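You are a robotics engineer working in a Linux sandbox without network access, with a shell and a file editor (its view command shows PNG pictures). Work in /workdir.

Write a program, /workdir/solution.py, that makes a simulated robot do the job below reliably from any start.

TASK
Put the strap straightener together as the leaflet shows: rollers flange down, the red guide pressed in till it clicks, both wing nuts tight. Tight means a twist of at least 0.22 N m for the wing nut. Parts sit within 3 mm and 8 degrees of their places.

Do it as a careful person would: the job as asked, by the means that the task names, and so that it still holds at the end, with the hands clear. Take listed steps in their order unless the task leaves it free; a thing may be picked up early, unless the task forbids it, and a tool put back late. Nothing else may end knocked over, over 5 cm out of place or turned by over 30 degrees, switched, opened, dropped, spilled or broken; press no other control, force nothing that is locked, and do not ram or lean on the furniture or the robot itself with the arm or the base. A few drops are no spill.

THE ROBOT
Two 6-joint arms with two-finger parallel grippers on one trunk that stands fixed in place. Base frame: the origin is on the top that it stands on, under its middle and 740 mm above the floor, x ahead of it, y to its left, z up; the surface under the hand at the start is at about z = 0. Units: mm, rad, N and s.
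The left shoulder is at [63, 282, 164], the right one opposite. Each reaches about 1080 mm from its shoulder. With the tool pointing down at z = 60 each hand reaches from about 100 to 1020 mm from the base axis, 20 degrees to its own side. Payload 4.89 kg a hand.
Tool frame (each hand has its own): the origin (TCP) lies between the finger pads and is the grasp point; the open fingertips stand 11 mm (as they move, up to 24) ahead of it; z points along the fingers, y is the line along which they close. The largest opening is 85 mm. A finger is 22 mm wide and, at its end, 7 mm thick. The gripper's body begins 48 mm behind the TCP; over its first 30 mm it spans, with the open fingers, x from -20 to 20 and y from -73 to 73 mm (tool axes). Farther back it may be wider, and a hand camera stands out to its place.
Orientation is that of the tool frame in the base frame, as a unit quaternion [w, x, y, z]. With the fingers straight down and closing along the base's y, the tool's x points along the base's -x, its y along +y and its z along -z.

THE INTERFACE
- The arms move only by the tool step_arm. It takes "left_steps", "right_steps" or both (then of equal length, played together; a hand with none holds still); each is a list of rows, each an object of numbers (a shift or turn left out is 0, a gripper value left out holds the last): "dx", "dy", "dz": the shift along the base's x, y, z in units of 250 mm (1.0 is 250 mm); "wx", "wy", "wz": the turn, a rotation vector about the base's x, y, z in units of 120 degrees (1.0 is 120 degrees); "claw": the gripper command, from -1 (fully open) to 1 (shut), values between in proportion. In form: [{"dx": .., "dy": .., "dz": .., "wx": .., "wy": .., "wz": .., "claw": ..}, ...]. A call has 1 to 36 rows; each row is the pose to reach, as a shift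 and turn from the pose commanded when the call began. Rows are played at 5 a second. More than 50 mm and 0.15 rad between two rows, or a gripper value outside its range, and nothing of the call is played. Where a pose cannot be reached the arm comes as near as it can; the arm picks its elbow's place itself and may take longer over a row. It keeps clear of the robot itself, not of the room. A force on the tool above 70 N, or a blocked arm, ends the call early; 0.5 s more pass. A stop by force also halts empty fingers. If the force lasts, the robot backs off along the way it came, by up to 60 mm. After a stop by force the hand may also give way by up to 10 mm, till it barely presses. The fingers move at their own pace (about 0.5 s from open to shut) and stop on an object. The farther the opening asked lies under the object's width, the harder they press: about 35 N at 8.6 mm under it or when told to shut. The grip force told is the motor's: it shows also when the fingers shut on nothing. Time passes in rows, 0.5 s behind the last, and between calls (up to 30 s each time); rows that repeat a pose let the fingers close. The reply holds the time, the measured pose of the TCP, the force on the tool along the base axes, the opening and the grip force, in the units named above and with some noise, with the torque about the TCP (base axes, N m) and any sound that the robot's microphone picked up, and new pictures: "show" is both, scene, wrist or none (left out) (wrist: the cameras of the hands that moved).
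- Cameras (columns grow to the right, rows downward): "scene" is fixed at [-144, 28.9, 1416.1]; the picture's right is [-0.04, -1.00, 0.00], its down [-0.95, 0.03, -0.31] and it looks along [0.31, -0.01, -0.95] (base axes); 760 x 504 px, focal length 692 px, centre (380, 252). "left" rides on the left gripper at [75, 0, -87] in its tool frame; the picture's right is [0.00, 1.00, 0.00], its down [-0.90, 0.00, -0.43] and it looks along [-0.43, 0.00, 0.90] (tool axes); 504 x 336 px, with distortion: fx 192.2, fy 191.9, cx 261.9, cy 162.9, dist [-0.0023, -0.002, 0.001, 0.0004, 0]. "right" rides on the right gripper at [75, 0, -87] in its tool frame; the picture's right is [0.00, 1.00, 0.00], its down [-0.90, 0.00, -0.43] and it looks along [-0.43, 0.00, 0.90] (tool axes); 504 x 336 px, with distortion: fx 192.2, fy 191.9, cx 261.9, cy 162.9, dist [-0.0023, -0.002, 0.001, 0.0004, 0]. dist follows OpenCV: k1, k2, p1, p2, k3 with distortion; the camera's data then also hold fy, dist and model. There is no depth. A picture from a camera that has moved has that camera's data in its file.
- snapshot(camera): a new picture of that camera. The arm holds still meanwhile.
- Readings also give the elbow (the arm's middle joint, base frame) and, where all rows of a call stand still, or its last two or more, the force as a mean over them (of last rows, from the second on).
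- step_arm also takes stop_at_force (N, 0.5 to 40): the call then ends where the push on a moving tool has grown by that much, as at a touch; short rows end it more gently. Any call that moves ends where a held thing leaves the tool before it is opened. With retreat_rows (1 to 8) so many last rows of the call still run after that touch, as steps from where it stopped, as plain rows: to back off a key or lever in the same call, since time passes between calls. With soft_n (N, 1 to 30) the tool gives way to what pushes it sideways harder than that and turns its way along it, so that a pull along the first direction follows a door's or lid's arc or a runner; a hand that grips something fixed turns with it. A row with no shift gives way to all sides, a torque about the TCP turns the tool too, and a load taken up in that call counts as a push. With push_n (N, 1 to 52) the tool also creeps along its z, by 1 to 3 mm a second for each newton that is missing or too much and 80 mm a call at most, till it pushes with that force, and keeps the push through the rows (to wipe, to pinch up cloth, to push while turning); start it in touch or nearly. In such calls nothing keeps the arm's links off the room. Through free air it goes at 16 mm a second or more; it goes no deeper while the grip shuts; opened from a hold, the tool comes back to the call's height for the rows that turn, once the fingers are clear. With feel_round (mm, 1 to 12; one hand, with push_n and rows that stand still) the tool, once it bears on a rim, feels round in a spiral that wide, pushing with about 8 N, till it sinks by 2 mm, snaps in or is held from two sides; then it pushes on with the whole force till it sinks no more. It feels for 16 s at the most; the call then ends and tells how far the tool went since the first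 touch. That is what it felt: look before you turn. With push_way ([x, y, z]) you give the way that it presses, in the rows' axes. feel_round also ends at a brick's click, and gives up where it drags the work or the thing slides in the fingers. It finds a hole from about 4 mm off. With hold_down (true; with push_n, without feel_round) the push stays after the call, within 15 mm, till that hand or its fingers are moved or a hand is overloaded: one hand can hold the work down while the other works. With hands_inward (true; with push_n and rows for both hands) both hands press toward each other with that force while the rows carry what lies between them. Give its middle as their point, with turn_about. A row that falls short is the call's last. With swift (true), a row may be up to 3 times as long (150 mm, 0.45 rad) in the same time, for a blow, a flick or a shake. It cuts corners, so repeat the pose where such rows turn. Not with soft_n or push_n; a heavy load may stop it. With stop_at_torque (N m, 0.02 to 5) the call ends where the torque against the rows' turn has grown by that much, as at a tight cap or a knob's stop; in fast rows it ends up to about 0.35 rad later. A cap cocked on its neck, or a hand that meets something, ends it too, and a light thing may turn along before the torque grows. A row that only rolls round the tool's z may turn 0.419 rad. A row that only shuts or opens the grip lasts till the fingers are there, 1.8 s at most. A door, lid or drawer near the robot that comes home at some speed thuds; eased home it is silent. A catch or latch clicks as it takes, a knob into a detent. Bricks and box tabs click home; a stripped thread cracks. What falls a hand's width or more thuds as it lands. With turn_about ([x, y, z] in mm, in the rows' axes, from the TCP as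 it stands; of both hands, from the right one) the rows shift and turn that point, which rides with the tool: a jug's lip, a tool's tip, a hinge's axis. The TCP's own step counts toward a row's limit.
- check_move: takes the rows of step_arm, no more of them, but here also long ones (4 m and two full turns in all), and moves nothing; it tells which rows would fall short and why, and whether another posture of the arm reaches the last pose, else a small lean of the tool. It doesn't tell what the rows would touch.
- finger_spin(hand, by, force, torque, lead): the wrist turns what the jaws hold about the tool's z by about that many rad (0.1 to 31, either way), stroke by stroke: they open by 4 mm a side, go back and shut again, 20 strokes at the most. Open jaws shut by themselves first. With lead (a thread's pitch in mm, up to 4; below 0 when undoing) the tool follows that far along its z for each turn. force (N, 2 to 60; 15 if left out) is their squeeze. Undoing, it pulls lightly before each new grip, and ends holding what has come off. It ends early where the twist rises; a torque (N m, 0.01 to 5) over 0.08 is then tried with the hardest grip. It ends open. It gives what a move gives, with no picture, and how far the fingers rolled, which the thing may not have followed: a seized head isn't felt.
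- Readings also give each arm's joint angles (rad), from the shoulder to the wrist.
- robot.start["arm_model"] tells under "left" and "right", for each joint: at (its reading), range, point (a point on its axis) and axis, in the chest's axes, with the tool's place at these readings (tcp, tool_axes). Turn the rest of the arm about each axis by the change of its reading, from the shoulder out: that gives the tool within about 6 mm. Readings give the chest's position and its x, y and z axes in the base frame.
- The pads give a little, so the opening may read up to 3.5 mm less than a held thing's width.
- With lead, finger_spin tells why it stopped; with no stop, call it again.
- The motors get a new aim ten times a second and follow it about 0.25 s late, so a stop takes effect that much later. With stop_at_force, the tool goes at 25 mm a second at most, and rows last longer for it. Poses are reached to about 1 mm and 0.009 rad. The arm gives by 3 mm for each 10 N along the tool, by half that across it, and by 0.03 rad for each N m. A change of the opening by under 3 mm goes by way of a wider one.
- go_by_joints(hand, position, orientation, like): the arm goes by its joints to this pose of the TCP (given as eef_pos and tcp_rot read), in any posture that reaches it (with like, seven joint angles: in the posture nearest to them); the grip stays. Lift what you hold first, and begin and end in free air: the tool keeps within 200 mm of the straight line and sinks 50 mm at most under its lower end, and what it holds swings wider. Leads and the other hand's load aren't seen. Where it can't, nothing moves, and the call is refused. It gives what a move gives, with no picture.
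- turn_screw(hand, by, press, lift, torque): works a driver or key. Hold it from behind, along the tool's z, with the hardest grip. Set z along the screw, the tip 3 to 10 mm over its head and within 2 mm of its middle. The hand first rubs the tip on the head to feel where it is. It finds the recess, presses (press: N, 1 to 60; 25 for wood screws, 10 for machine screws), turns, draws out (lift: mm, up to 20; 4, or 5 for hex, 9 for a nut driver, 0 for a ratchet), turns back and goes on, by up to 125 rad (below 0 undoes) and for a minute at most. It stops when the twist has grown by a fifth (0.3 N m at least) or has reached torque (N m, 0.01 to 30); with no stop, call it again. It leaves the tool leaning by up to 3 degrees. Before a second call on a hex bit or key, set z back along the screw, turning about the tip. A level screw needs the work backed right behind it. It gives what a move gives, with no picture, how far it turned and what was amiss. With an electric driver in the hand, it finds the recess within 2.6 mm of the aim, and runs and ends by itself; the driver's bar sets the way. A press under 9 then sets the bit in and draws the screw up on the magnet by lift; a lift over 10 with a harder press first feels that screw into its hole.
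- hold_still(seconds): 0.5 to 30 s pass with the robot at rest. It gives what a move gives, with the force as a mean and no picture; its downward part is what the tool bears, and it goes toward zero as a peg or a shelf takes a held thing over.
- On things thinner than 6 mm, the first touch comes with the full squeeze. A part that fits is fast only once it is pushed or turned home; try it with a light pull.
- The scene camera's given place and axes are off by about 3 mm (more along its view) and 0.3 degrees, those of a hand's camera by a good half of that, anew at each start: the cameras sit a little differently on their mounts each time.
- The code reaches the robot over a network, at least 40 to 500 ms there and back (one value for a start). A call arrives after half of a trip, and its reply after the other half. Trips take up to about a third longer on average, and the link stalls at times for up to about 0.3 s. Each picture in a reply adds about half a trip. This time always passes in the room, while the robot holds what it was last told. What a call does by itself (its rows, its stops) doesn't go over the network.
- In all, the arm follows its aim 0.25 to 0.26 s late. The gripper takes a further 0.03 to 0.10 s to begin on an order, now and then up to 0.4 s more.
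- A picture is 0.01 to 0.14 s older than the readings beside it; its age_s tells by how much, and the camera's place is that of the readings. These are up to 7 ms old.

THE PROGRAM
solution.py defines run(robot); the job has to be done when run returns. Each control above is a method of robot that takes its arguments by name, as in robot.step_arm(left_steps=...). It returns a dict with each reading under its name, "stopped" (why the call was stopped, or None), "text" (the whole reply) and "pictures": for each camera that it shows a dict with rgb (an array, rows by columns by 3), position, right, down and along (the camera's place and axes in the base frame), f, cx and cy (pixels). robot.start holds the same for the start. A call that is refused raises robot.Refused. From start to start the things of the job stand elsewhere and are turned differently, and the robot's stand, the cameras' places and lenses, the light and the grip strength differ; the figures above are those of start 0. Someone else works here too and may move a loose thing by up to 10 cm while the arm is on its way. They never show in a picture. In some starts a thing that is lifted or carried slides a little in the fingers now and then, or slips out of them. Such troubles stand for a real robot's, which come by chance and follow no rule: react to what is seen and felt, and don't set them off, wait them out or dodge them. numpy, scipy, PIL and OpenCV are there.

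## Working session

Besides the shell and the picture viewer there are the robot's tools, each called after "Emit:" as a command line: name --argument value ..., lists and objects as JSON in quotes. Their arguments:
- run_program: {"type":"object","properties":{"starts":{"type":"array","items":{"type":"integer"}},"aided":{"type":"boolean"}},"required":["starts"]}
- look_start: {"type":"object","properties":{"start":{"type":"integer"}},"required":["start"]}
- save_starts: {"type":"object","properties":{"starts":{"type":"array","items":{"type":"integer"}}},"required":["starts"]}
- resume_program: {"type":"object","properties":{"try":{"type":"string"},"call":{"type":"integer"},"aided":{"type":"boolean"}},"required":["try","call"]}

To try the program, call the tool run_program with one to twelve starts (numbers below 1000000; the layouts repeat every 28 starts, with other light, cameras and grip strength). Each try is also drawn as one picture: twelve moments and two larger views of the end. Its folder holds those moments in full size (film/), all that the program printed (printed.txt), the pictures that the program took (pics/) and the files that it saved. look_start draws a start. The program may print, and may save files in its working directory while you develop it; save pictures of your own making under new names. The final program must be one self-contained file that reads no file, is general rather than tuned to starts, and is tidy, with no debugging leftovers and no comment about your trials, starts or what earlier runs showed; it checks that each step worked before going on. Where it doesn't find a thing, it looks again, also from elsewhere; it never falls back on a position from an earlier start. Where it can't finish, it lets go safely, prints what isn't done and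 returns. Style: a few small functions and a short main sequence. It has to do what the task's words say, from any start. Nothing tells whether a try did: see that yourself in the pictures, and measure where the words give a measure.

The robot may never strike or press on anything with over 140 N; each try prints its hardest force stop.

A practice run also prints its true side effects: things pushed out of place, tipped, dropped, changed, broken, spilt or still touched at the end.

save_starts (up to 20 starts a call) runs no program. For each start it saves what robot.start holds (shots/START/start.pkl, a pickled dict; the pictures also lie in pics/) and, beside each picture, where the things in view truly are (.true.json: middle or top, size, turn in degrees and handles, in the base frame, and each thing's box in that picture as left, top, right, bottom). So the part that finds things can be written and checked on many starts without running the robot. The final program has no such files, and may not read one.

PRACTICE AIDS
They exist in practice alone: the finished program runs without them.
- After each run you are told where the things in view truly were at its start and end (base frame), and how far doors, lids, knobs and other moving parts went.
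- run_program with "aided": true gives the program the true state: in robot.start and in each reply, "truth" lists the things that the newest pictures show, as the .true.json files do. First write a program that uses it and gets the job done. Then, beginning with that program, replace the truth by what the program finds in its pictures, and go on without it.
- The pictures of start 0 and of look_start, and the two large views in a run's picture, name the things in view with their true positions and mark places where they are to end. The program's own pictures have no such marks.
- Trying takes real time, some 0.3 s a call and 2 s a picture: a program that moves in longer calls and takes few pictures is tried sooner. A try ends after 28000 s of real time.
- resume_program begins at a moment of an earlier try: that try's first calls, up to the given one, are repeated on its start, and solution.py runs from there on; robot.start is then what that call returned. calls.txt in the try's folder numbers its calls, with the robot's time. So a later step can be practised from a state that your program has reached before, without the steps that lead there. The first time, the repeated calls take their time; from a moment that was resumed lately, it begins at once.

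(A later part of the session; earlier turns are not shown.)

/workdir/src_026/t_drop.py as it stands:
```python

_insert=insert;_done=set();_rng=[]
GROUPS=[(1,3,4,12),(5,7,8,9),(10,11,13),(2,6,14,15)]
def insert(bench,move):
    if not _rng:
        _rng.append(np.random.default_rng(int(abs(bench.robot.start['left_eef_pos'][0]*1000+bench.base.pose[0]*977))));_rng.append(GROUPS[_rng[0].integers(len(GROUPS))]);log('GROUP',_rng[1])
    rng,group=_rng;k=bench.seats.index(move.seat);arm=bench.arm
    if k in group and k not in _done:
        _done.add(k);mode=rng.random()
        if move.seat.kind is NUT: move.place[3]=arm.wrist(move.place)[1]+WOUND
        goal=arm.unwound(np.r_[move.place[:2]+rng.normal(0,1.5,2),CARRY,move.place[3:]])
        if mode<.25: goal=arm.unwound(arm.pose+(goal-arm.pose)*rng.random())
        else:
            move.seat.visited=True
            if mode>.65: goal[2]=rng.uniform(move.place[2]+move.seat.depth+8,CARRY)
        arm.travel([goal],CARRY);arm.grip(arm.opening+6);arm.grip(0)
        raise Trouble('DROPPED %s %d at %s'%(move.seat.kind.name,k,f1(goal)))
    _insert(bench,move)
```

```bash
cd /workdir; cat src/d_job.py
```

```text
# ---------------------------------------------------------------- choosing grasps

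TILTS = np.arange(-5, 6) * np.pi / 16


@dataclass
class Grasp:
    """A way to hold a part, with the hand's poses that take it so and the part's poses that it may be brought to."""
    width: float        # of the part between the fingers
    play: float         # by which they open wider
    hold: np.ndarray    # the part's pose in the hand
    picks: list
    goals: list
    cost: float = 0


@dataclass
class Move:
    """A way to take a part to its seat or, with no seat, to a better position on the table."""
    part: Thing
    seat: Seat
    grasp: Grasp
    pick: tuple         # the hand's pose at the part
    place: tuple        # the hand's pose at the goal
    cost: float


def facings(part, spin):
    """The yaws of a hand that grips the part at this spin, by the tilt that the part has as seen from that hand."""
    yaw, tilt = part.pose[3], min(part.pose[4], 1.68)  # a nut that lies on its wings drops upright from there
    if part.lying:
        ways = (0, np.pi) if part.kind in (AXLE, SPACER) else (0,)     # these are alike at both ends
        return [(tilt, yaw + np.array(ways)), (-tilt, yaw + np.pi + np.array(ways))] if abs(spin - part.spin) < 0.5 else []
    yaws = yaw - spin + np.arange(part.kind.turns) * 2 * np.pi / part.kind.turns
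    return [(0, yaws)] if part.upright else [(np.pi, yaws), (-np.pi, yaws)]


def hand_on(part, yaw, lean, tilt, width):
    """The hand's pose that grips the part, whose tilt seen from the hand is lean."""
    bite = part.kind.bite + max(0, 11 * abs(np.sin(lean - tilt)) - 3)
    tips = to_world(np.r_[part.pose[:3], yaw, lean], [0, 0, bite if abs(lean) < 3 else -bite])
    tips[2] = max(tips[2] - 4 * part.lying, part.floor + 0.5 + 11 * abs(np.sin(tilt)))
    return backed(np.r_[tips, yaw, tilt], finger_reach(width))


def hand_for(goal, hold):
    """The hand's pose that brings the held part to the goal."""
    pose = goal - np.r_[0, 0, 0, hold[3:]]
    pose[:3] -= axes(pose) @ hold[:3]
    return pose


def seat_goals(seat, base, spin):
    return [seat.on(base).pose + [0, 0, 0, k * 2 * np.pi / seat.kind.turns - spin, 0] for k in range(seat.kind.turns)]


def table_goals(bench, part, height, tilt):
    """Poses on the bare table.  A part that is laid down needs room for a hand to lean over its upper end."""
    goals = [np.r_[spot[:2], height, step * np.pi / 6, tilt] for spot in bench.free_spots(part) for step in range(12)]
    if abs(np.sin(tilt)) < 0.5 or not goals:
        return goals[:36]
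    costs = np.zeros(len(goals))
    for turn, lean in ((0, np.pi / 4), (np.pi, -np.pi / 4)):
        hands = [backed(np.r_[goal[:2], 16, goal[3] + turn, lean * np.sign(tilt)], 24) for goal in goals]
        costs += bench.crowding(hands, 46, part) + [min(arm.strain(hand) for arm in bench.arms) for hand in hands]
    return [goals[index] for index in np.argsort(costs)[:12]]


def turned_goals(bench, part, lean):
    """A part is stood upright, one quarter turn at a time."""
    height, tilt = part.kind.rests[1][:2] if abs(lean) > 3 else (-min(solid[5] for solid in part.kind.solids), 0)
    return table_goals(bench, part, height, np.copysign(tilt, lean))


def aligned_grasps(part, goals_for, tilts=TILTS):
    """Grasps that leave the part's lower end free.  The hand tilts on the way by as much as the part must."""
    for spin, width in part.kind.grips.items():
        for lean, yaws in facings(part, spin):
            goals = goals_for(spin, lean)
            for tilt in tilts:
                if goals and abs(tilt + goals[0][4] - lean) < 1.07:
                    picks = [hand_on(part, yaw, lean, tilt, width) for yaw in yaws]
                    yield Grasp(width, 14, np.r_[to_local(picks[0], part.pose[:3]), 0, lean - tilt], picks, goals)


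def plain_grasps(bench, part):
    """Grasps from above that need little room, to put the part down elsewhere as it lies."""
    floor, count = part.outline[:, 2].min(), 4 if part.lying or part.kind.turns <= 2 else 12
    goals = table_goals(bench, part, part.pose[2] - floor, part.pose[4])
    for turn in np.arange(count) * 2 * np.pi / count:
        yaw = part.pose[3] + turn
        along = axes([0, 0, 0, yaw, 0])
        length, width, _ = np.ptp(part.outline @ along, axis=0)
        for side, tilt in product((-1, 0, 1), TILTS[3:8:2]) if width < 60 and goals else ():
            tips = part.pose[:3] + side * (15 if length > 40 else 5) * along[:, 0]
            tips[2] = max(tips[2] - 6, floor + 0.5 + 11 * abs(np.sin(tilt)))
            pick = backed(np.r_[tips, yaw, tilt], finger_reach(width))
            hold = np.r_[to_local(pick, part.pose[:3]), -turn, part.pose[4] - tilt]
            yield Grasp(width, 8, hold, [pick], goals, 100 + 4 * abs(side))


def moves(bench, part, grasps, seat=None):
    """The moves with these grasps for which there is room."""
    def roomy(poses, opening, failures=(), at_base=False):
        repeats = [sum(np.linalg.norm(wrap(pose - miss)[3:]) < 0.45 for miss in failures) for pose in poses]
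        costs = bench.crowding(poses, opening, part, at_base) + 15 * np.array(repeats)
        return [(tuple(pose), cost) for pose, cost in zip(poses, costs) if cost < 100]

    for grasp in grasps:
        picks = roomy(grasp.picks, grasp.width + grasp.play, bench.failures(part), part in bench.strays)
        places = picks and roomy([hand_for(goal, grasp.hold) for goal in grasp.goals], grasp.width + 5, at_base=bool(seat))
        yield from (Move(part, seat, grasp, pick, place, grasp.cost + a + b) for (pick, a), (place, b) in product(picks, places))


def options(bench, part, seat):
    """Groups of moves for the part; a later group is for when nothing of the earlier one is in reach."""
    kind = part.kind
    direct = moves(bench, part, aligned_grasps(part, lambda spin, _: seat_goals(seat, bench.base, spin),
                                               [0] if kind is NUT else TILTS), seat)
    turning = moves(bench, part, aligned_grasps(part, lambda _, lean: turned_goals(bench, part, lean)))
    aside = moves(bench, part, plain_grasps(bench, part))
    if part in bench.strays:
        settled = kind is seat.kind and part.upright and abs(part.outline[:, 2].min() - DECK) < 3
        return [direct, aside] if settled else [aside]
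    return [direct, aside] if part.upright else [chain(turning, aside)]


def ranked(arms, group):
    """The moves with the arms that they may suit: the better ones first, but with few changes of arm."""
    strain = lru_cache(None)(lambda arm, pose: arm.strain(np.array(pose)))
    yaw = lru_cache(None)(lambda arm, pose: arm.unwound(np.array(pose))[3])

    def cost(arm, move):
        turning = abs(yaw(arm, move.pick) - arm.pose[3]) + abs(yaw(arm, move.place) - yaw(arm, move.pick))
        view = 20 * max(0, move.pick[4]) ** 2   # tilted this way, the camera sees the part at a glancing angle
        return move.cost + strain(arm, move.pick) + strain(arm, move.place) + view + 0.3 * turning + 6 * arm.parked
    choices = [(cost(arm, move), arm, move) for move in group for arm in arms]
    choices.sort(key=lambda choice: (choice[0] // 15, choice[1].parked, choice[0]))
    return [(arm, move) for total, arm, move in choices if total < 150 + move.grasp.cost]


def plan(bench, part, seat):
    """The best move that is in reach; the arm for it is made ready."""
    can_pick = lru_cache(None)(lambda arm, pose: arm.route([backed(np.array(pose), 70), np.array(pose)], TRAVEL))
    can_place = lru_cache(None)(lambda arm, pose: arm.route([raised(np.array(pose), 60), np.array(pose)], TRAVEL))
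    with bench.trying(part, part.pose):
        for arm, move in chain.from_iterable(ranked(bench.arms, group) for group in options(bench, part, seat)):
            bench.use(arm)
            if can_pick(arm, move.pick) and can_place(arm, move.place):
                if not arm.calibrated:
                    bench.calibrate()
                return replace(move, pick=arm.unwound(np.array(move.pick)), place=np.array(move.place))
        raise Trouble('no grasp is in reach')


# ---------------------------------------------------------------- the steps

AIMS = (0, 0), (0, 0), (2, 0), (-1, 1.7), (-1, -1.7)    # where to feel for a seat, one after the other
HUB = 73.5      # height of the tool with the fingertips round a nut, just clear of the cover
WOUND = 2.3     # how far the wrist turns either way
TIGHT = 0.36    # N m, with a margin for the noise of the reading


def approach(bench, move, *distances):
    """Brings the open hand to these distances from the part."""
    bench.arm.grip(move.grasp.width + move.grasp.play)
    bench.arm.travel([backed(move.pick, distance) for distance in distances])


def choose(bench, seat):
    """The part to move next: one that lies on the base, or else one for the seat, seen from close by."""
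    if bench.strays and len(bench.failures(bench.strays[0])) < 8:
        return bench.strays[0]
    part = bench.find(seat.kind)
    move = plan(bench, part, seat)
    with bench.trying(part, move.pick):
        if likelihood(part) < 1:    # one picture would not tell how it lies
            return bench.refind(part, bench.overhead(part))
        approach(bench, move, 70)
        return bench.refind(part, [bench.look()])


def pick_up(bench, move):
    """Takes a last look at the part, grips it and lifts it."""
    arm, grasp = bench.arm, move.grasp
    approach(bench, move, 70, 27)
    part = fit(move.part, bench.bare([bench.look()], move.part.kind), pull=0.01 + 0.04 * max(0, move.pick[4]))
    bench.forget(move.part)
    if part.score < 0.25:
        raise Trouble('the part has gone')
    move.pick += part.pose - move.part.pose
    arm.settle(backed(move.pick, 27), grasp.play / 5.5)
    arm.go(move.pick, stride=9, exact=True, slack=3, stop_at_force=8)
    grasp.hold[:3] = to_local(arm.pose, part.pose[:3]) * [1, 0, 1]
    bench.handled.add(part.kind)
    if not max(3, grasp.width - 6) < arm.grip(0) < grasp.width + 5.5:
        raise Trouble('the fingers did not close on the part')
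    arm.rise(CARRY)


def set_down(arm, pose):
    """Lowers the held part till it touches."""
    arm.travel([raised(pose, 14)], CARRY)
    arm.go(raised(arm.unwound(pose), -2), stride=4, slack=16, stop_at_force=3)


def insert(bench, move):
    """Lowers the held part into its seat, feeling for it."""
    arm, seat, hold = bench.arm, move.seat, move.grasp.hold
    if seat.kind is NUT:    # with the wrist wound back for screwing
        move.place[3] = arm.wrist(move.place)[1] + WOUND
    turn = move.place[3] - seat.on(bench.base).pose[3]
    arm.travel([np.r_[move.place[:2], CARRY, move.place[3:]]], CARRY)
    for aim in AIMS:
        held = Thing(seat.kind, np.r_[to_world(arm.pose, hold[:3]), arm.pose[3], 0], -turn)
        if not bench.track_base([bench.look()], [held, replace(held, pose=raised(held.pose, -7))]):
            raise Trouble('the base is not where it was')
        seated = arm.unwound(hand_for(seat.on(bench.base).pose + [0, 0, 0, turn, 0], hold))
        arm.settle(seated + [*aim, seat.depth + 11, 0, 0], 1)
        told = arm.press(10, 4)
        short = arm.pose[2] - seated[2]
        home = short < max(4, seat.depth / 2) or (short < 9 and 'it sank' in told)
        if home and seat.kind is GUIDE:
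            told += arm.press(25, 1)
            home = 'snap' in told or arm.pose[2] < seated[2] - 1
        if home:
            return
        arm.rise(CARRY)
    raise Trouble('the part does not go in')


def click_guide(bench, seat):
    """Presses a guide that sits in its slot home with the shut fingers."""
    arm, guide = bench.arm, seat.on(bench.base)
    home = np.r_[guide.pose[:2], guide.outline[:, 2].max() + finger_reach(0), arm.wrist(guide.pose)[1], 0]
    arm.grip(0)
    arm.travel([raised(home, 14)])
    if 'snap' not in arm.press(25, 1) and arm.pose[2] > home[2] + 1:
        raise Trouble('the guide does not click')


def grip_nut(bench, seat):
    """Closes the fingers on a nut that sits on its stud."""
    arm, pose = bench.arm, np.r_[seat.on(bench.base).pose[:2], HUB, 0, 0]
    pose[3] = arm.wrist(pose)[1] + WOUND
    arm.grip(52)
    arm.travel([raised(pose, 40)])
    if arm.go(pose, stride=9, exact=True, slack=45, stop_at_force=5) or arm.grip(0) < 12:
        raise Trouble('no nut is to be felt on the stud')


def tighten(arm):
    """Screws the held nut down by half turns.  The fingers grip across the hub, so that their edges bear on the wings."""
    for _ in range(20):
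        stopped = arm.roll(max(arm.pose[3] - np.pi, arm.bearing - WOUND), 0, 0.16, stop_at_torque=0.25)
        by_the_tips = arm.opening > 33
        if arm.opening < 12:
            raise Trouble('the fingers have lost the nut')
        for _ in range(6 if stopped and not by_the_tips else 0):
            arm.roll(arm.pose[3] - 0.1, 0, 0.05)
            if arm.twist() > TIGHT and arm.opening > 12:
                return
        across = arm.pose[3] + QUARTER * by_the_tips
        arm.roll(across + (arm.bearing + WOUND + 0.3 - across) // np.pi * np.pi, 48, 0.4, sink=arm.pose[2] - HUB)
    raise Trouble('the nut does not come tight')


def let_go(arm):
    arm.grip(arm.opening + 5)
    if arm.pose[2] < CARRY - 5:
        arm.rise(CARRY)


def bring(bench, seat):
    """Takes a part to the seat, or only to a better position on the table.  Tells whether it is in the seat."""
    move = plan(bench, choose(bench, seat), seat)
    with bench.trying(move.part, move.pick):
        pick_up(bench, move)
    arm = bench.arm
    try:
        if move.seat:
            insert(bench, move)
        else:
            set_down(arm, move.place)
    except Trouble:
        if arm.opening > max(3, move.grasp.width - 6):
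            arm.rise(CARRY)
            set_down(arm, move.pick)
        raise
    return bool(move.seat)


def mount(bench, seat):
    """One try at the seat.  Tells whether the part was both felt and seen to be home."""
    if seat.started:
        (grip_nut if seat.kind is NUT else click_guide)(bench, seat)
    elif not bring(bench, seat):
        return False
    if seat.kind is NUT:
        tighten(bench.arm)
    seat.filled = True
    let_go(bench.arm)
    views = [bench.look()]
    return bench.track_base(views) and (seat.kind is NUT or bench.shows(seat, views))


def assemble(bench):
    """Fills the seats in order.  It takes stock after each setback and after each step of the leaflet."""
    setbacks, sure = 0, True
    while setbacks < 24:
        try:
            if not sure:
                let_go(bench.arm)
                bench.survey()
            empty = [seat for seat in bench.seats if not seat.filled]
            if not empty:
                return
            worked = mount(bench, empty[0])
            sure = worked and not empty[0].ends_step
        except (Trouble, bench.robot.Refused) as trouble:
            print(trouble)
            worked = sure = False
        setbacks += not worked


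def run(robot):
    bench = Bench(robot)
    try:
        bench.find_base()
        bench.sweep(bench.arm)
        assemble(bench)
        let_go(bench.arm)
        bench.arm.rise(170)
    except (Trouble, robot.Refused) as trouble:
        print(trouble)
    missing = [seat.kind.name for seat in bench.seats if not seat.filled]
    print('Not done: ' + ', '.join(missing) if missing else 'The straightener is put together.')
```

```bash
cd /workdir; cat src/c_see.py
```

```text
# ---------------------------------------------------------------- seeing

TINTS = {   # log(red / green) and log(blue / green), with the picture balanced on the table
    'table': [(-0.2, -0.24)], 'grey': [(0.02, -0.11)], 'blue': [(-0.24, 0.18)], 'wood': [(0.2, -0.4), (0.03, -0.34)],
    'orange': [(0.52, -0.5), (0.6, -0.9)], 'red': [(0.9, -0.15)], 'brass': [(0.15, -0.72), (0.05, -1.2), (0.3, -1.1)]}


def colour_maps(rgb):
    """For each colour, how much each pixel is of it, from 0 to 1."""
    rgb = rgb.astype(np.float32) + 4
    tint = np.log(rgb[..., ::2] / rgb[..., 1:2])
    off = np.linalg.norm(tint - TINTS['table'][0], axis=-1)
    table = off <= max(0.13, np.percentile(off, 1))
    tint += TINTS['table'][0] - np.median(tint[table], axis=0)
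    light = rgb.max(-1) / np.median(rgb[..., 1][table])
    lit = np.clip(5 * (light - 0.3), 0, 1)
    away = {name: np.min([np.linalg.norm(tint - np.float32(t), axis=-1) for t in tints], axis=0)
            for name, tints in TINTS.items()}
    around = cv2.morphologyEx(light, cv2.MORPH_CLOSE, np.ones((21, 21)))
    maps = {'hole': np.clip(2.8 * (0.92 - light / around), 0, 1)}
    for name, own in away.items():
        other = np.min([d for n, d in away.items() if n != name], axis=0)
        maps[name] = np.clip(0.5 + (other - own) / (other + own), 0, 1) * (lit if name == 'grey' else 1)
    # Against the table, a blurred edge lies where a part's redness has dropped to a half.
    redness = np.maximum(rgb[..., 1] * (np.exp(tint[..., 0] - TINTS['table'][0][0]) - 1), 0)
    share = redness / (cv2.dilate(redness, np.ones((5, 5))) + 1)
    rim = cv2.dilate(np.uint8(maps['table'] > 0.7), np.ones((5, 5))) > 0
    for name in ('grey', 'orange', 'red', 'brass'):
        maps[name] = np.where(rim, share * cv2.dilate(maps[name], np.ones((3, 3))), maps[name])
    return maps


class View:
    """A picture from a hand's camera."""

    def __init__(self, picture, arm):
        self.arm, self.hand_axes, self.place = arm, arm.axes, np.array(picture['position'])
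        self.axes = np.array([picture[k] for k in ('right', 'down', 'along')]).T
        self.lens = np.array([[picture['f'], 0, picture['cx']], [0, picture.get('fy', picture['f']), picture['cy']], [0, 0, 1]])
        rgb = cv2.undistort(picture['rgb'], self.lens, np.array(picture.get('dist', [0.0] * 5)))
        self.maps = colour_maps(rgb)
        slopes = np.dstack(np.gradient(cv2.GaussianBlur(np.log(np.float32(rgb).mean(-1) + 10), (3, 3), 0)))
        self.edges = slopes / np.maximum(0.1, np.linalg.norm(slopes, axis=-1, keepdims=True))
        self.valid = cv2.erode(np.float32(rgb.any(-1)), np.ones((3, 3)), borderValue=0)
        tips = [(x, y * (arm.opening / 2 - 1), -finger_reach(arm.opening) - 2) for x, y in ((-12, 0), (11, -1), (11, 1))]
        (_, row), *sides = self.project(arm.pose[:3] + np.array(tips) @ arm.axes.T).round().astype(int)
        left, right = sorted(side[0] for side in sides)
        self.valid[row:, :left] = self.valid[row:, right:] = self.valid[row + 80:] = 0
        self.plain = {colour: cv2.erode(cv2.medianBlur(np.uint8(self.maps[colour] > 0.7), 3), np.ones((3, 3)), borderValue=0)
                      for colour in ('table', 'wood')}
        bare = self.maps['table'] > 0.66
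        self.grounds = bare, ~bare & (self.maps['table'] + np.maximum(self.maps['wood'], self.maps['blue']) > 0.66)

    @property
    def position(self):
        return self.place + self.hand_axes @ self.arm.mount

    def project(self, points):
        p = (points - self.position) @ (self.axes @ self.lens.T)
        return p[..., :2] / np.maximum(p[..., 2:], 5)

    def on_level(self, pixel, height):
        """Where the ray through the pixel comes to this height."""
        ray = self.axes @ np.linalg.solve(self.lens, [*pixel, 1])
        return self.position + ray * (height - self.position[2]) / min(ray[2], -1e-3)

    def at(self, points, picture):
        """What a picture that was derived from this view holds at the points."""
        pixels = np.clip(self.project(points).round(), 0, np.array(self.valid.shape[::-1]) - 1).astype(int)
        return picture[pixels[..., 1], pixels[..., 0]]

    def draw(self, thing, solids, holes=()):
        """A window round the thing and the share of each pixel in it that the solids cover."""
        shapes = self.project(to_world(thing.pose, corners((*solids, *holes)), thing.spin))
        low, high = (np.clip(p, 0, self.valid.shape[::-1]).astype(int)
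                     for p in (shapes.min((0, 1)) - 6, shapes.max((0, 1)) + 7))
        size = np.maximum(high - low, 0)
        if size.min() < 2:
            return np.s_[:2, :2], np.zeros((2, 2), np.float32)
        fine = np.zeros(size[::-1] * 4, np.uint8)
        for i, shape in enumerate((shapes - low) * 4 + 1.5):
            cv2.fillConvexPoly(fine, cv2.convexHull(np.int32(np.clip(shape, -2e4, 2e4) * 8)), 255 * (i < len(solids)), shift=3)
        cover = cv2.resize(fine, tuple(size), interpolation=cv2.INTER_AREA) / np.float32(255)
        return np.s_[low[1]:high[1], low[0]:high[0]], cover

    def without(self, things):
        """The same view with these things blanked out."""
        view = copy(self)
        view.valid = self.valid.copy()
        for thing in things:
            window, cover = self.draw(thing, thing.kind.solids)
            view.valid[window] *= cv2.dilate(cover, np.ones((3, 3))) == 0
        return view

    def surround(self, thing):
        """The shares of the band round the thing's outline that are table, and wood or base."""
        window, cover = self.draw(thing, thing.kind.solids)
        inner, outer = (cv2.dilate(cover, np.ones((n, n))) > 0 for n in (5, 13))
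        band = (outer & ~inner) * self.valid[window]
        size = max(band.sum(), min(0.8 * (outer & ~inner).sum(), 500), 80)
        return np.array([(band * ground[window]).sum() for ground in self.grounds]) / size

    def contrast(self, thing):
        """The contrast found along the thing's outline and holes, and the contrast that there should be."""
        kind = thing.kind
        if not kind.colour:
            window, cover = self.draw(thing, kind.solids)
            normals = np.dstack(np.gradient(cover)) * self.valid[window][..., None]
            return np.array([abs((normals * self.edges[window]).sum(-1)).sum(), np.linalg.norm(normals, axis=-1).sum()])
        eye = to_local(thing.pose, self.position, thing.spin)
        holes = [hole for hole in kind.holes if np.copysign(1, hole[6]) * eye[2] > 0.3 * np.linalg.norm(eye)]
        marks = [(kind.colour, thing.faces, holes) if thing.faces else (kind.colour, kind.solids, ())]
        sums = np.zeros(2)
        for colour, solids, holes in marks + [('hole', holes, ())] * bool(holes):
            window, cover = self.draw(thing, solids, holes)
            valid = self.valid[window]
            weight = (cover * cv2.blur(valid, (9, 9)) - cv2.blur(cover * valid, (9, 9))) * valid
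            sums += (weight * (self.maps[colour][window] - 0.5)).sum(), (weight * (cover - 0.5)).sum()
        return sums


def match(thing, views, doubt=2):
    """How well the thing shows in the views, 1 at best.  Doubt counts against small or hidden things."""
    found, due = sum((view.contrast(thing) for view in views), np.zeros(2))
    return found / (due + doubt)


def climb(score, start, steps, precision=0.03):
    """Looks for the highest score near the start, along the entries that have a step.  Gives the place and the score."""
    ways = np.diag(steps)[np.nonzero(steps)]
    simplex = np.vstack([np.zeros(len(ways)), np.eye(len(ways))]) - 0.2
    best = minimize(lambda x: -score(start + x @ ways), simplex[0], method='Nelder-Mead',
                    options=dict(initial_simplex=simplex, xatol=precision, fatol=1))
    return start + best.x @ ways, -best.fun


def fit(thing, views, precision=0.03, pull=0, lift=False):
    """The thing, shifted and turned to where it matches the views best.  Pull holds it near where it is."""
    reach = np.abs(corners(tuple(thing.kind.solids))).max()
    steps = np.array([3, 3, 4 * lift, 3 / reach if thing.lying or thing.kind.turns <= 2 else 0, 0])

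    def score(pose):
        change = (pose - thing.pose)[:4] * [1, 1, 1, reach]
        return match(replace(thing, pose=pose), views) - pull * np.linalg.norm(change) - 0.006 * abs(change[2])
    pose, best = climb(score, thing.pose, steps, precision)
    return replace(thing, pose=pose, score=best)


def best_fit(ways, views, count, others=()):
    """The best that comes of fitting so many of the ways, and the others, at any height."""
    ways = sorted(ways, key=lambda way: -match(way, views, 12))[:count]
    return max((fit(way, views, 0.1, 0.002, lift=True) for way in (*ways, *others)), key=lambda way: match(way, views, 12))


def patches(colour, view):
    """The middle and the area in the picture, and the direction on the table, of each patch of this colour."""
    mask = cv2.morphologyEx(np.uint8(view.maps[colour] * view.valid > 0.55), cv2.MORPH_CLOSE, np.ones((2, 2)))
    _, labels, stats, middles = cv2.connectedComponentsWithStats(mask)
    for index in np.flatnonzero(stats[1:, 4] >= 5) + 1:
        along = np.linalg.eigh(np.cov(np.nonzero(labels == index)[::-1]))[1][:, 1]
        x, y, _ = view.on_level(middles[index] + along, 0) - view.on_level(middles[index], 0)
        yield middles[index], stats[index, 4], np.arctan2(y, x)


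def guesses(kind, view, patch, floors=(0, DECK)):
    """The ways in which a part of this kind could lie where the patch is."""
    middle, area, direction = patch
    for floor, (height, tilt, spin) in product(floors, kind.rests):
        thing = Thing(kind, np.r_[0, 0, floor + height, direction, tilt], spin, floor)
        thing.pose[:2] = view.on_level(middle, floor + height + (thing.faces[0][6] if thing.faces else 0))[:2]
        if thing.pose[0] < -50 or np.linalg.norm(thing.pose[:2] - view.place[:2]) > 150 + 0.85 * view.place[2]:
            continue
        if thing.outline[:, 2].min() < -2 or not 0.3 < area / (view.draw(thing, thing.faces or kind.solids)[1].sum() + 1) < 2:
            continue
        if kind.turns == 1:     # a long part, which may be only half in the picture
            poses = [np.r_[to_world(thing.pose, [shift, 0, 0]), direction + turn, 0]
                     for shift in range(-64, 65, 8) for turn in (0, np.pi)]
        else:
            turns = np.arange(16) * np.pi / 8 if thing.lying else np.arange(24 // kind.turns) * np.pi / 12
            poses = [thing.pose + [0, 0, 0, turn, 0] for turn in turns]
        ways = sorted((replace(thing, pose=pose) for pose in poses), key=lambda way: -match(way, [view]))
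        yield from ways[:2 + 2 * (kind.turns == 1)]


def stands_free(thing, view):
    table, stand = view.surround(thing)
    return table + stand > 0.83 and (stand if thing.floor else table) > 0.3


def in_hole(thing):
    return thing.outline[:, 2].min() < thing.floor - 7


def likelihood(thing):
    """Parts mostly stand upright on the table, and axles in their holder."""
    if thing.kind is AXLE and thing.upright:
        return 1 if in_hole(thing) else 0.75
    return (1 if thing.upright else 0.92) * (1 if abs(thing.pose[2] - thing.kind.rests[0][0]) < 8 else 0.93)


def candidates(kinds, view):
    """The best ways to explain each patch in the view."""
    for kind in kinds:
        for patch in patches(kind.colour, view):
            ways = [fit(way, [view], 0.2) for way in guesses(kind, view, patch) if view.surround(way).sum() > 0.5]
            ways = [way for way in ways if way.score > 0.3 and stands_free(way, view)]
            yield from (way for way in ways if way.score > 0.8 * max(w.score for w in ways))


def showing(thing, views):
    return [view for view in views if view.surround(thing).sum() > 0.5]


def detect(kinds, views, known=()):
    """The things of these kinds that the views agree on."""
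    ways = [*known, *(way for view in views for way in candidates(kinds, view))]
    ways = [fit(way, clear, 0.1) for way in ways if (clear := showing(way, views))]
    things = []
    for thing in sorted(ways, key=lambda way: -match(way, showing(way, views), 12) * likelihood(way)):
        if match(thing, showing(thing, views)) > 0.35 and all(gap(other, thing.pose[:3]) > 5 for other in things):
            things.append(thing)
            views = [view.without([thing]) for view in views]
    return things
```

```bash
cd /workdir; cat src/c_bench.py; cat src/z_dev.py src/t_drop.py; cat sm ev
```

```text
# ---------------------------------------------------------------- what is where

class Bench:
    """The arms, and all that their cameras have shown."""

    def __init__(self, robot):
        self.robot, self.seats = robot, leaflet()
        self.arms = Arm(robot, 'left'), Arm(robot, 'right')
        self.arm, self.base = self.arms[0], None
        self.things, self.strays = [], []       # loose parts off the base and on it
        self.overviews, self.misses, self.handled = [], [], set()

    def use(self, arm):
        for other in self.arms:
            if other is not arm:
                other.park()
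        arm.unpark()
        self.arm = arm

    def mounted(self, base=None, but=None):
        base = base or self.base
        parts = [seat.on(base) for seat in self.seats if seat.filled and seat is not but]
        return [Thing(POSTS, base.pose)] + [replace(part, kind=SPUN_NUT) if part.kind is NUT else part for part in parts]

    def middle(self):
        return to_world(self.base.pose, [*BASE.solids[0][:2], 0])

    def look(self):
        return View(self.robot.snapshot(camera=self.arm.name)['pictures'][self.arm.name], self.arm)

    def looks(self, poses):
        """The views from those poses that are in reach."""
        for pose in poses:
            way = self.arm.route([np.array(pose, float)], max(pose[2], 170))
            if way:
                self.arm.go(*way)
                yield self.look()

    def find_base(self):
        for arm in sorted(self.arms, key=lambda arm: arm.parked):
            self.use(arm)
            for view in self.looks([330, arm.side * y, 400, -arm.side * QUARTER, 0] for y in (100, 500, 300, -100, 700)):
                self.overviews.append(view)
                for self.base in detect([BASE], [view]):
                    if self.calibrate() > 0.55:
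                        return
        raise Trouble('the base is not to be seen')

    def round_base(self):
        """Poses from which the hand's camera sees the base from its four sides."""
        poses = [np.r_[self.middle()[:2], 130 if k % 2 else 170, self.base.pose[3] + k * QUARTER, 0] for k in range(4)]
        poses = [self.arm.unwound(np.r_[to_world(pose, [30, 0, 0]), pose[3:]]) for pose in poses]
        return sorted(poses, key=lambda pose: pose[3], reverse=bool(self.arm.pose[3] > self.arm.bearing))

    def calibrate(self):
        """Measures the base and the camera's place on the hand from several sides.  Gives how well they match."""
        arm, yaw, views = self.arm, self.base.pose[3], list(self.looks(self.round_base()))
        arm.calibrated = True
        if not views:
            return 0
        turned = Thing(BASE, np.r_[2 * self.middle() - self.base.pose[:3], yaw + np.pi, 0])
        self.base = max((fit(base, views) for base in (self.base, turned)),
                        key=lambda base: base.score + sum(match(thing, views) for thing in self.mounted(base)))
        views = [view.without(self.mounted()) for view in views]

        def score(values):
            arm.mount[:] = values[5:]
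            return match(Thing(BASE, values[:5]), views) - 2e-4 * values[5:] @ values[5:]
        values = np.r_[self.base.pose, arm.mount]
        for _ in range(2):
            values, best = climb(score, values, [2, 2, 0, 0.01, 0, *[2 * (len(views) > 1)] * 3])
        self.base.pose, arm.mount[:] = values[:5], values[5:] * (best > 0.55)
        return best

    def track_base(self, views, held=()):
        """Follows small shifts of the base.  Tells whether it is still there."""
        views = [view.without([*self.mounted(), *held]) for view in views]
        base = fit(self.base, views, pull=0.03)
        found, due = sum((view.contrast(base) for view in views), np.zeros(2))
        if base.score > 0.45 and due > 120:
            self.base = base
        return due < 120 or found > 0.3 * due

    def update(self, views, kinds=PARTS):
        """Brings the list of loose parts up to date."""
        views = [view.without(self.mounted() + self.strays + [t for t in self.things if t.kind not in kinds]) for view in views]
        found = [t for t in detect(kinds, views, [t for t in self.things if t.kind in kinds]) if self.beside_base(t.pose) > 0]

        def outdated(thing):
            clear = [view for view in views if view.surround(thing).sum() > 0.83]
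            return any(gap(new, thing.pose[:3]) < 5 for new in found) or (clear and match(thing, clear) < 0.25)
        self.things = found + [t for t in self.things if t.kind not in kinds or not outdated(t)]

    def keep(self, views):
        views = list(views)
        self.overviews += views
        del self.overviews[12:-16]
        self.update(views)

    def sweep(self, arm):
        """Looks along the table, on both sides of the base."""
        self.use(arm)
        ys = self.middle()[1] + arm.side * np.array([420, 250, 80, -90, -260])
        self.overviews += self.looks([[470, ys[1], 400, -arm.side * QUARTER, 0]])
        xs = np.maximum(290, arm.foot[0] + np.sqrt(np.maximum(0, 285 ** 2 - (ys - arm.foot[1]) ** 2)))
        self.keep(self.looks([x, y, 220, -arm.side * QUARTER, 0] for x, y in zip(xs, ys)))

    def comb(self, arm):
        """Looks from other sides and nearer to the robot, where the arm may have hidden something."""
        self.use(arm)
        ys = self.middle()[1] + np.arange(-400, 401, 200)
        places = [(x, y, 220) for x, column in ((120, ys), (300, ys[::-1])) for y in column]
        self.keep(self.looks([*place, arm.wrist(np.r_[place, 0, 0])[1], 0] for place in places))

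    def beside_base(self, point):
        """How far the point is outside the base, seen from above."""
        return gap(self.base, point[..., :3] * [1, 1, 0])

    def bare(self, views, kind, seat=None):
        """The views without what is mounted and might be taken for a part of this kind, but for this seat."""
        posts, *things = self.mounted(but=seat)
        if kind is NUT_SHAPE:
            things = [Thing(PEGS, posts.pose)] + [thing for thing in things if thing.kind is SPUN_NUT]
        return [view.without(things + [posts] * (kind.colour == 'grey')) for view in views]

    def shows(self, seat, views):
        """Whether a part shows in the seat."""
        return fit(seat.on(self.base), self.bare(views, seat.kind, seat), 0.1, pull=0.05).score > seat.least

    def covered(self, seat):
        return any(other.filled and gap(Thing(other.kind, np.r_[other.at, 0, 0]), np.r_[seat.at[:2], other.at[2]]) <= 0
                   for other in self.seats[self.seats.index(seat) + 1:])

    def on_base(self, kind, seats, views):
        """The part of this kind that shows best on the base or in one of these seats."""
        views = self.bare(views, kind)
        patched = [(view, patch) for view in views for patch in patches(kind.colour, view)
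                   if self.beside_base(view.on_level(patch[0], 40)) < 25]
        ways = [way for view, patch in patched for way in guesses(kind, view, patch, LEDGES)
                if self.beside_base(way.pose) < 5 and not in_hole(way)]
        return best_fit(ways, views, 6, [seat.on(self.base) for seat in seats])

    def on_cover(self, views):
        """A loose nut on the cover or on a stud, if there is one."""
        views = self.bare(views, NUT_SHAPE)
        points = to_world(self.base.pose, list(product(range(-96, 97, 2), range(-6, 39, 2), [50])))
        points = points[gap(Thing(PEGS, self.base.pose), points) > 4]
        edges = sum(view.at(points, view.valid * np.linalg.norm(view.edges, axis=-1)) for view in views)
        busy = points[edges > sum(view.at(points, view.valid) for view in views) / 2 + 0.25]
        if len(busy) < 25:
            return None
        ways = [Thing(NUT_SHAPE, np.r_[np.median(busy[:, :2], axis=0) + shift, TOP + height, k * np.pi / 8, tilt], spin, TOP)
                for height, tilt, spin in NUT.rests for k in range(16) for shift in product((-6, 0, 6), repeat=2)]
        ways += [replace(seat.on(self.base), kind=NUT_SHAPE, pose=seat.on(self.base).pose + [0, 0, -2, k * np.pi / 8, 0])
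                 for seat in self.seats if seat.kind is NUT and not seat.filled for k in range(8)]
        return best_fit(ways, views, 12)

    def inspect(self, kind, views):
        """Checks the seats of this kind.  Gives a part that lies on the base instead, if there is one."""
        seats = [seat for seat in self.seats if seat.kind is kind and not self.covered(seat)]
        fastened = kind in (GUIDE, NUT)     # whether these are home can only be felt
        for seat in seats:
            seat.filled, seat.started = seat.filled and (fastened or self.shows(seat, views)), False
        while empty := [seat for seat in seats if not seat.filled]:
            part = (kind is NUT and self.on_cover(views)) or self.on_base(kind, empty, views)
            seat = next((seat for seat in empty if seat.holds(part, self.base)), None)
            if not seat:
                return part if part.score > 0.4 and part.outline[:, 2].min() > DECK - 7 else None
            if fastened:
                seat.started = True
                return None
            seat.filled = True

    def survey(self):
        """Takes stock: where the base is, which seats are filled, and what lies on the base or near it."""
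        views = list(self.looks([self.arm.above(TRAVEL), *self.round_base()]))
        if not self.track_base(views):
            self.things = []
            self.find_base()
            raise Trouble('the base has moved')
        self.strays = []
        for kind in PARTS:
            if kind in self.handled and (stray := self.inspect(kind, views)):
                self.strays.append(stray)
                break
        self.keep(views)

    @contextmanager
    def trying(self, part, hand):
        """Remembers the grasp, unless it comes off."""
        self.misses.append(np.r_[part.pose[:3], hand[3:]])
        yield
        self.misses.pop()

    def forget(self, part):
        self.things, self.strays = ([thing for thing in things if thing is not part] for things in (self.things, self.strays))

    def failures(self, thing):
        """The grasps at this thing that came to nothing."""
        return [miss for miss in self.misses if np.linalg.norm(miss[:2] - thing.pose[:2]) < 12]

    def doubt(self, thing):
        """Parts of the kit lie near the base, mostly upright, and show well."""
        return (np.linalg.norm(thing.pose[:3] - self.middle()) + 150 * len(self.failures(thing))
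                + 1500 * (max(0, 0.66 - thing.score) + 1 - likelihood(thing)))

    def find(self, kind):
        """The least doubtful loose part of this kind.  The more doubt there is, the longer it searches."""
        searches = [(search, arm) for arm in sorted(self.arms, key=lambda arm: arm.parked) for search in (self.sweep, self.comb)]
        for limit in (560, 600, 700, 750, 1000):
            parts = [t for t in self.things if t.kind is kind and self.doubt(t) < limit]
            if parts:
                return min(parts, key=self.doubt)
            if searches:
                search, arm = searches.pop(0)
                search(arm)
        raise Trouble('the part is not to be seen')

    def overhead(self, part):
        """Views of the part from two sides, as far as there is room."""
        poses = [np.r_[part.pose[:2], 110, self.arm.bearing + k * np.pi / 3, 0] for k in range(6)]
        costs = self.crowding(poses, self.arm.opening, part) + [self.arm.strain(pose) for pose in poses]
        first = min(range(6), key=lambda k: costs[k] + costs[k - 2])
        views = list(self.looks(poses[k] for k in (first, first - 2) if costs[k] < 60))
        self.overviews += views
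        return views

    def refind(self, part, views):
        """The part as it shows from close by."""
        before = set(self.things)
        self.update(views, [part.kind])
        near = [t for t in self.things if t not in before and np.linalg.norm(t.pose[:2] - part.pose[:2]) < 14]
        if not near:
            self.forget(part)
            raise Trouble('the part is not where it was seen')
        return near[0]

    def seen(self, points, colour='table'):
        return np.any([view.at(points, view.plain[colour]) for view in self.overviews], axis=0)

    def crowding(self, poses, opening, part, at_base=False):
        """For each pose, how near the hand comes to other things or to space that was not seen to be free."""
        hand, poses = hand_points(opening), np.array(poses)
        points = np.array([to_world(pose, hand) for pose in poses])
        others = [t for t in self.things + self.strays if t is not part] + [self.base, Thing(FEET, np.zeros(5))] + self.mounted()
        gaps = np.array([gap(thing, points) for thing in others]) - 6 * (hand[:, 2] >= 48)
        nearest = np.vstack([gaps.min(-1), (points[..., 2] + 4 - 0.12 * hand[:, 2]).min(-1)])
        cost = 0.6 * (np.maximum(0, 7 - nearest) ** 2).sum(0) + 100 * (nearest < -2.5).any(0)
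        # The wrist must not lean out toward the tall things at the back of the table.
        wrists = np.array([to_world(pose, [0, 0, 310])[0] for pose in poses])
        cost += (np.maximum(0, wrists - np.maximum(poses[:, 0], self.middle()[0] + 170)) / 10) ** 2
        if at_base:
            return cost
        wooden = (points[..., 2] < DECK + 2) & self.seen(points, 'wood') & ~self.seen(points)
        margins = np.array([to_world(pose, with_margin(hand)) for pose in poses]).swapaxes(0, 1)
        free = self.seen(margins) | (self.seen(margins * [1, 1, 0.6]) & self.seen(margins * [1, 1, 0.3]))
        known = (np.minimum(gaps.min(0), gap(part, points)) < 20) | (self.beside_base(points) < 90)
        unseen = (~free & ~known & (hand[:, 2] <= 100)).sum((0, 2))
        risk = 70 if part.score > 0.6 and likelihood(part) == 1 else 250    # only a sure part is worth reaching into the unknown
        return cost + 60 * np.tanh(wooden.sum(-1) / 6) + risk * np.tanh(70 / risk * (unseen / 230 + (unseen / 75) ** 2))

    def free_spots(self, part):
        """Places with bare table all round, the nearest to the base first."""
        size = 40 + np.abs(corners(tuple(part.kind.solids))).max()
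        ring = corners((disc(size / 2, 0, 0), disc(size, 0, 0))).reshape(-1, 3)
        others = [t for t in self.things if t is not part] + [self.base]
        spots = [np.r_[x, self.middle()[1] + y, 0] for x in range(200, 420, 30) for y in range(-420, 421, 30)]
        spots = [spot for spot in spots if min(gap(thing, spot) for thing in others) > size
                 and self.seen(spot + ring).mean() > 0.85]
        return sorted(spots, key=lambda spot: np.linalg.norm(spot - self.middle()) + 2 * abs(spot[0] - 310))[:12]

import pickle,sys,time
LOG=open('log.txt','w');DATA=[];CLOCK=[0];B=[]
def log(*a): print('%6.1f'%CLOCK[0],*a,file=LOG,flush=True)
def f1(a): return np.round(np.r_[a[:3],np.degrees(a[3:])],1).tolist()
def ds(t): return '%s(%.0f,%.0f,%.0f y%.0f t%.0f s%.0f) %.2f'%(t.kind.name[:3],*t.pose[:3],*np.degrees(t.pose[3:]),np.degrees(t.spin),t.score)
def caller():
    f=sys._getframe(2);out=[]
    while f:
        n=f.f_code.co_name
        if n not in ('run','_run','<module>','<lambda>','<genexpr>','<listcomp>','wrapped','fill','mount','bring','w') and f.f_code.co_filename.endswith('solution.py'): out.append(n)
        f=f.f_back
    return '/'.join(out[::-1])
class Spy:
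    def __init__(s,r): s.r=r;s.start=r.start;s.Refused=r.Refused;s.last={};s.checks=0
    def __getattr__(s,name):
        def wrapped(**k):
            o=getattr(s.r,name)(**k);CLOCK[0]=o.get('clock',CLOCK[0])
            if name=='check_move': s.checks+=1;return o
            if name=='snapshot':
                h=k['camera'];p=dict(o['pictures'][h]);p['rgb']=cv2.imencode('.png',p['rgb'])[1];b=B[0]
                DATA.append(dict(tag=caller(),hand=h,pic=p,truth=o.get('truth'),reply=s.last,clock=CLOCK[0],mount=b.arm.mount.copy(),base=b.base and b.base.pose.copy(),filled=[x.filled for x in b.seats]))
                held=[(t['name'],np.round(to_local(b.arm.pose,np.array(t['centre'])),1).tolist(),t['tilt']) for t in o.get('truth') or [] if np.linalg.norm(to_local(b.arm.pose,np.array(t['centre']))-[0,0,-20])<25]
                log('PIC',len(DATA)-1,caller(),f1(b.arm.pose),*held);return o
            s.last={a:b for a,b in o.items() if a!='pictures'}
            h=B[0].arm.name if name=='hold_still' else 'left' if 'left_steps' in k else 'right'
            opts={a:b for a,b in k.items() if not a.endswith('_steps') and a not in ('push_way','hand')}
            extra=[l for l in o['text'].split('\n') if not l.startswith(('clock','left_','right_','chest','stopped in','stops so','hardest')) and 'joints allow' not in l]
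            if o['stopped'] or extra or set(opts)-{'stop_at_force'} or 'pick_up/grip' in caller():
                log(h[0],caller(),opts,o[h+'_eef_pos'],'w',o[h+'_width'],'F',o[h+'_contact_force'],(o['stopped'] or '').replace('the commanded pose is now the measured one',''),*extra,'T',o[h+'_torque'])
            return o
        return wrapped
def spy(owner,name,after):
    f=getattr(owner,name) if owner else globals()[name]
    def w(*a,**k): r=f(*a,**k);after(r,*a);return r
    setattr(owner,name,w) if owner else globals().update({name:w})
spy(Bench,'__init__',lambda r,b,*a:B.append(b))
spy(Trouble,'__init__',lambda r,t,*a:log('TROUBLE',caller(),*a))
def _p(m,b,part,seat): log('PLAN',ds(part),b.arm.name,'seat' if m.seat else 'RELAY',f1(m.pick),f1(m.place),'w',m.grasp.width,'cost %.0f'%m.cost,'checks',b.robot.checks);b.robot.checks=0
spy(None,'plan',_p)
spy(Bench,'calibrate',lambda r,b:log('CALIB',b.arm.name,round(r,2),b.arm.mount.round(1),f1(b.base.pose)))
spy(Bench,'track_base',lambda r,b,*a:log('TRACK',r,round(b.base.score,2),f1(b.base.pose)))
spy(Bench,'shows',lambda r,b,s,v:log('SHOWS',s.kind.name,b.seats.index(s),len(v),r) if not r or len(v)==1 else 0)
spy(Bench,'on_base',lambda r,b,*a:log('ONBASE',ds(r),to_local(b.base.pose,r.pose[:3]).round(1)))
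spy(Bench,'on_cover',lambda r,b,*a:r and log('ONCOVER',ds(r),to_local(b.base.pose,r.pose[:3]).round(1)))
spy(Bench,'survey',lambda r,b:log('SURVEY',''.join('01s'[bool(s.filled)+2*s.started] for s in b.seats),*map(ds,b.strays),'cpu %.0f'%time.process_time()))
spy(Bench,'keep',lambda r,b,*a:log('THINGS',*[ds(t) for t in b.things]))
spy(None,'fit',lambda r,t,*a:caller()=='pick_up' and log('FINE',ds(r),np.round(r.pose-t.pose,2)[[0,1,3]]))
_run=run
def run(robot):
    try: _run(Spy(robot))
    finally: pickle.dump(DATA,open('data.pkl','wb'));log('END cpu %.0f'%time.process_time())

_insert=insert;_rng=[]
GROUPS=[(1,12,14,14,14,15),(12,14,14,15,15),(4,14,14,14,15),(12,13,14,14,15),(3,14,14,15,15)]
def insert(bench,move):
    if not _rng:
        _rng.append(np.random.default_rng(int(abs(bench.robot.start['left_eef_pos'][0]*1000+bench.base.pose[0]*977))));_rng.append(list(GROUPS[_rng[0].integers(len(GROUPS))]));log('GROUP',_rng[1])
    rng,group=_rng;k=bench.seats.index(move.seat);arm=bench.arm
    if k in group:
        group.remove(k);mode=rng.random()
        if move.seat.kind is NUT: move.place[3]=arm.wrist(move.place)[1]+WOUND
        goal=arm.unwound(np.r_[move.place[:2]+rng.normal(0,1.5 if k!=12 else .3,2),CARRY,move.place[3:]])
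        if mode<.2 and k!=12: goal=arm.unwound(arm.pose+(goal-arm.pose)*rng.uniform(.5,1))
        elif mode>.6 or k==12: goal[2]=move.place[2]+move.seat.depth+rng.uniform(4,12 if k==12 else 25)
        arm.travel([goal],CARRY);arm.settle(goal,1);arm.grip(arm.opening+6);arm.rise(CARRY);arm.grip(0)
        raise Trouble('DROPPED %s %d at %s'%(move.seat.kind.name,k,f1(goal)))
    _insert(bench,move)
#!/bin/bash
# troubles of a run, compactly
for d in runs/$1*; do echo "== $d $(grep -c PIC $d/log.txt) pics, $(tail -1 $d/log.txt|cut -c1-30)"; grep -E "TROUBLE|RELAY|CALIB|TRACK False" $d/log.txt | sed 's/; the commanded pose.*//; s/TROUBLE/!/' | cut -c1-${3:-170} | head -${2:-12}; done
#!/bin/bash
# events of one run: ev RUN from to
awk -v a=${2:-0} -v b=${3:-99999} '$1>=a && $1<=b' runs/$1/log.txt | grep -vE "TRACK True|survey/looks|calibrate/looks|keep/looks|FINE|refind/look" | sed 's/; the commanded pose.*//; s/the force on the tool changed by as much as was asked/TOUCH/; s/ checks [0-9]*//; s/ T \[.*//' | cut -c1-${4:-200}
```

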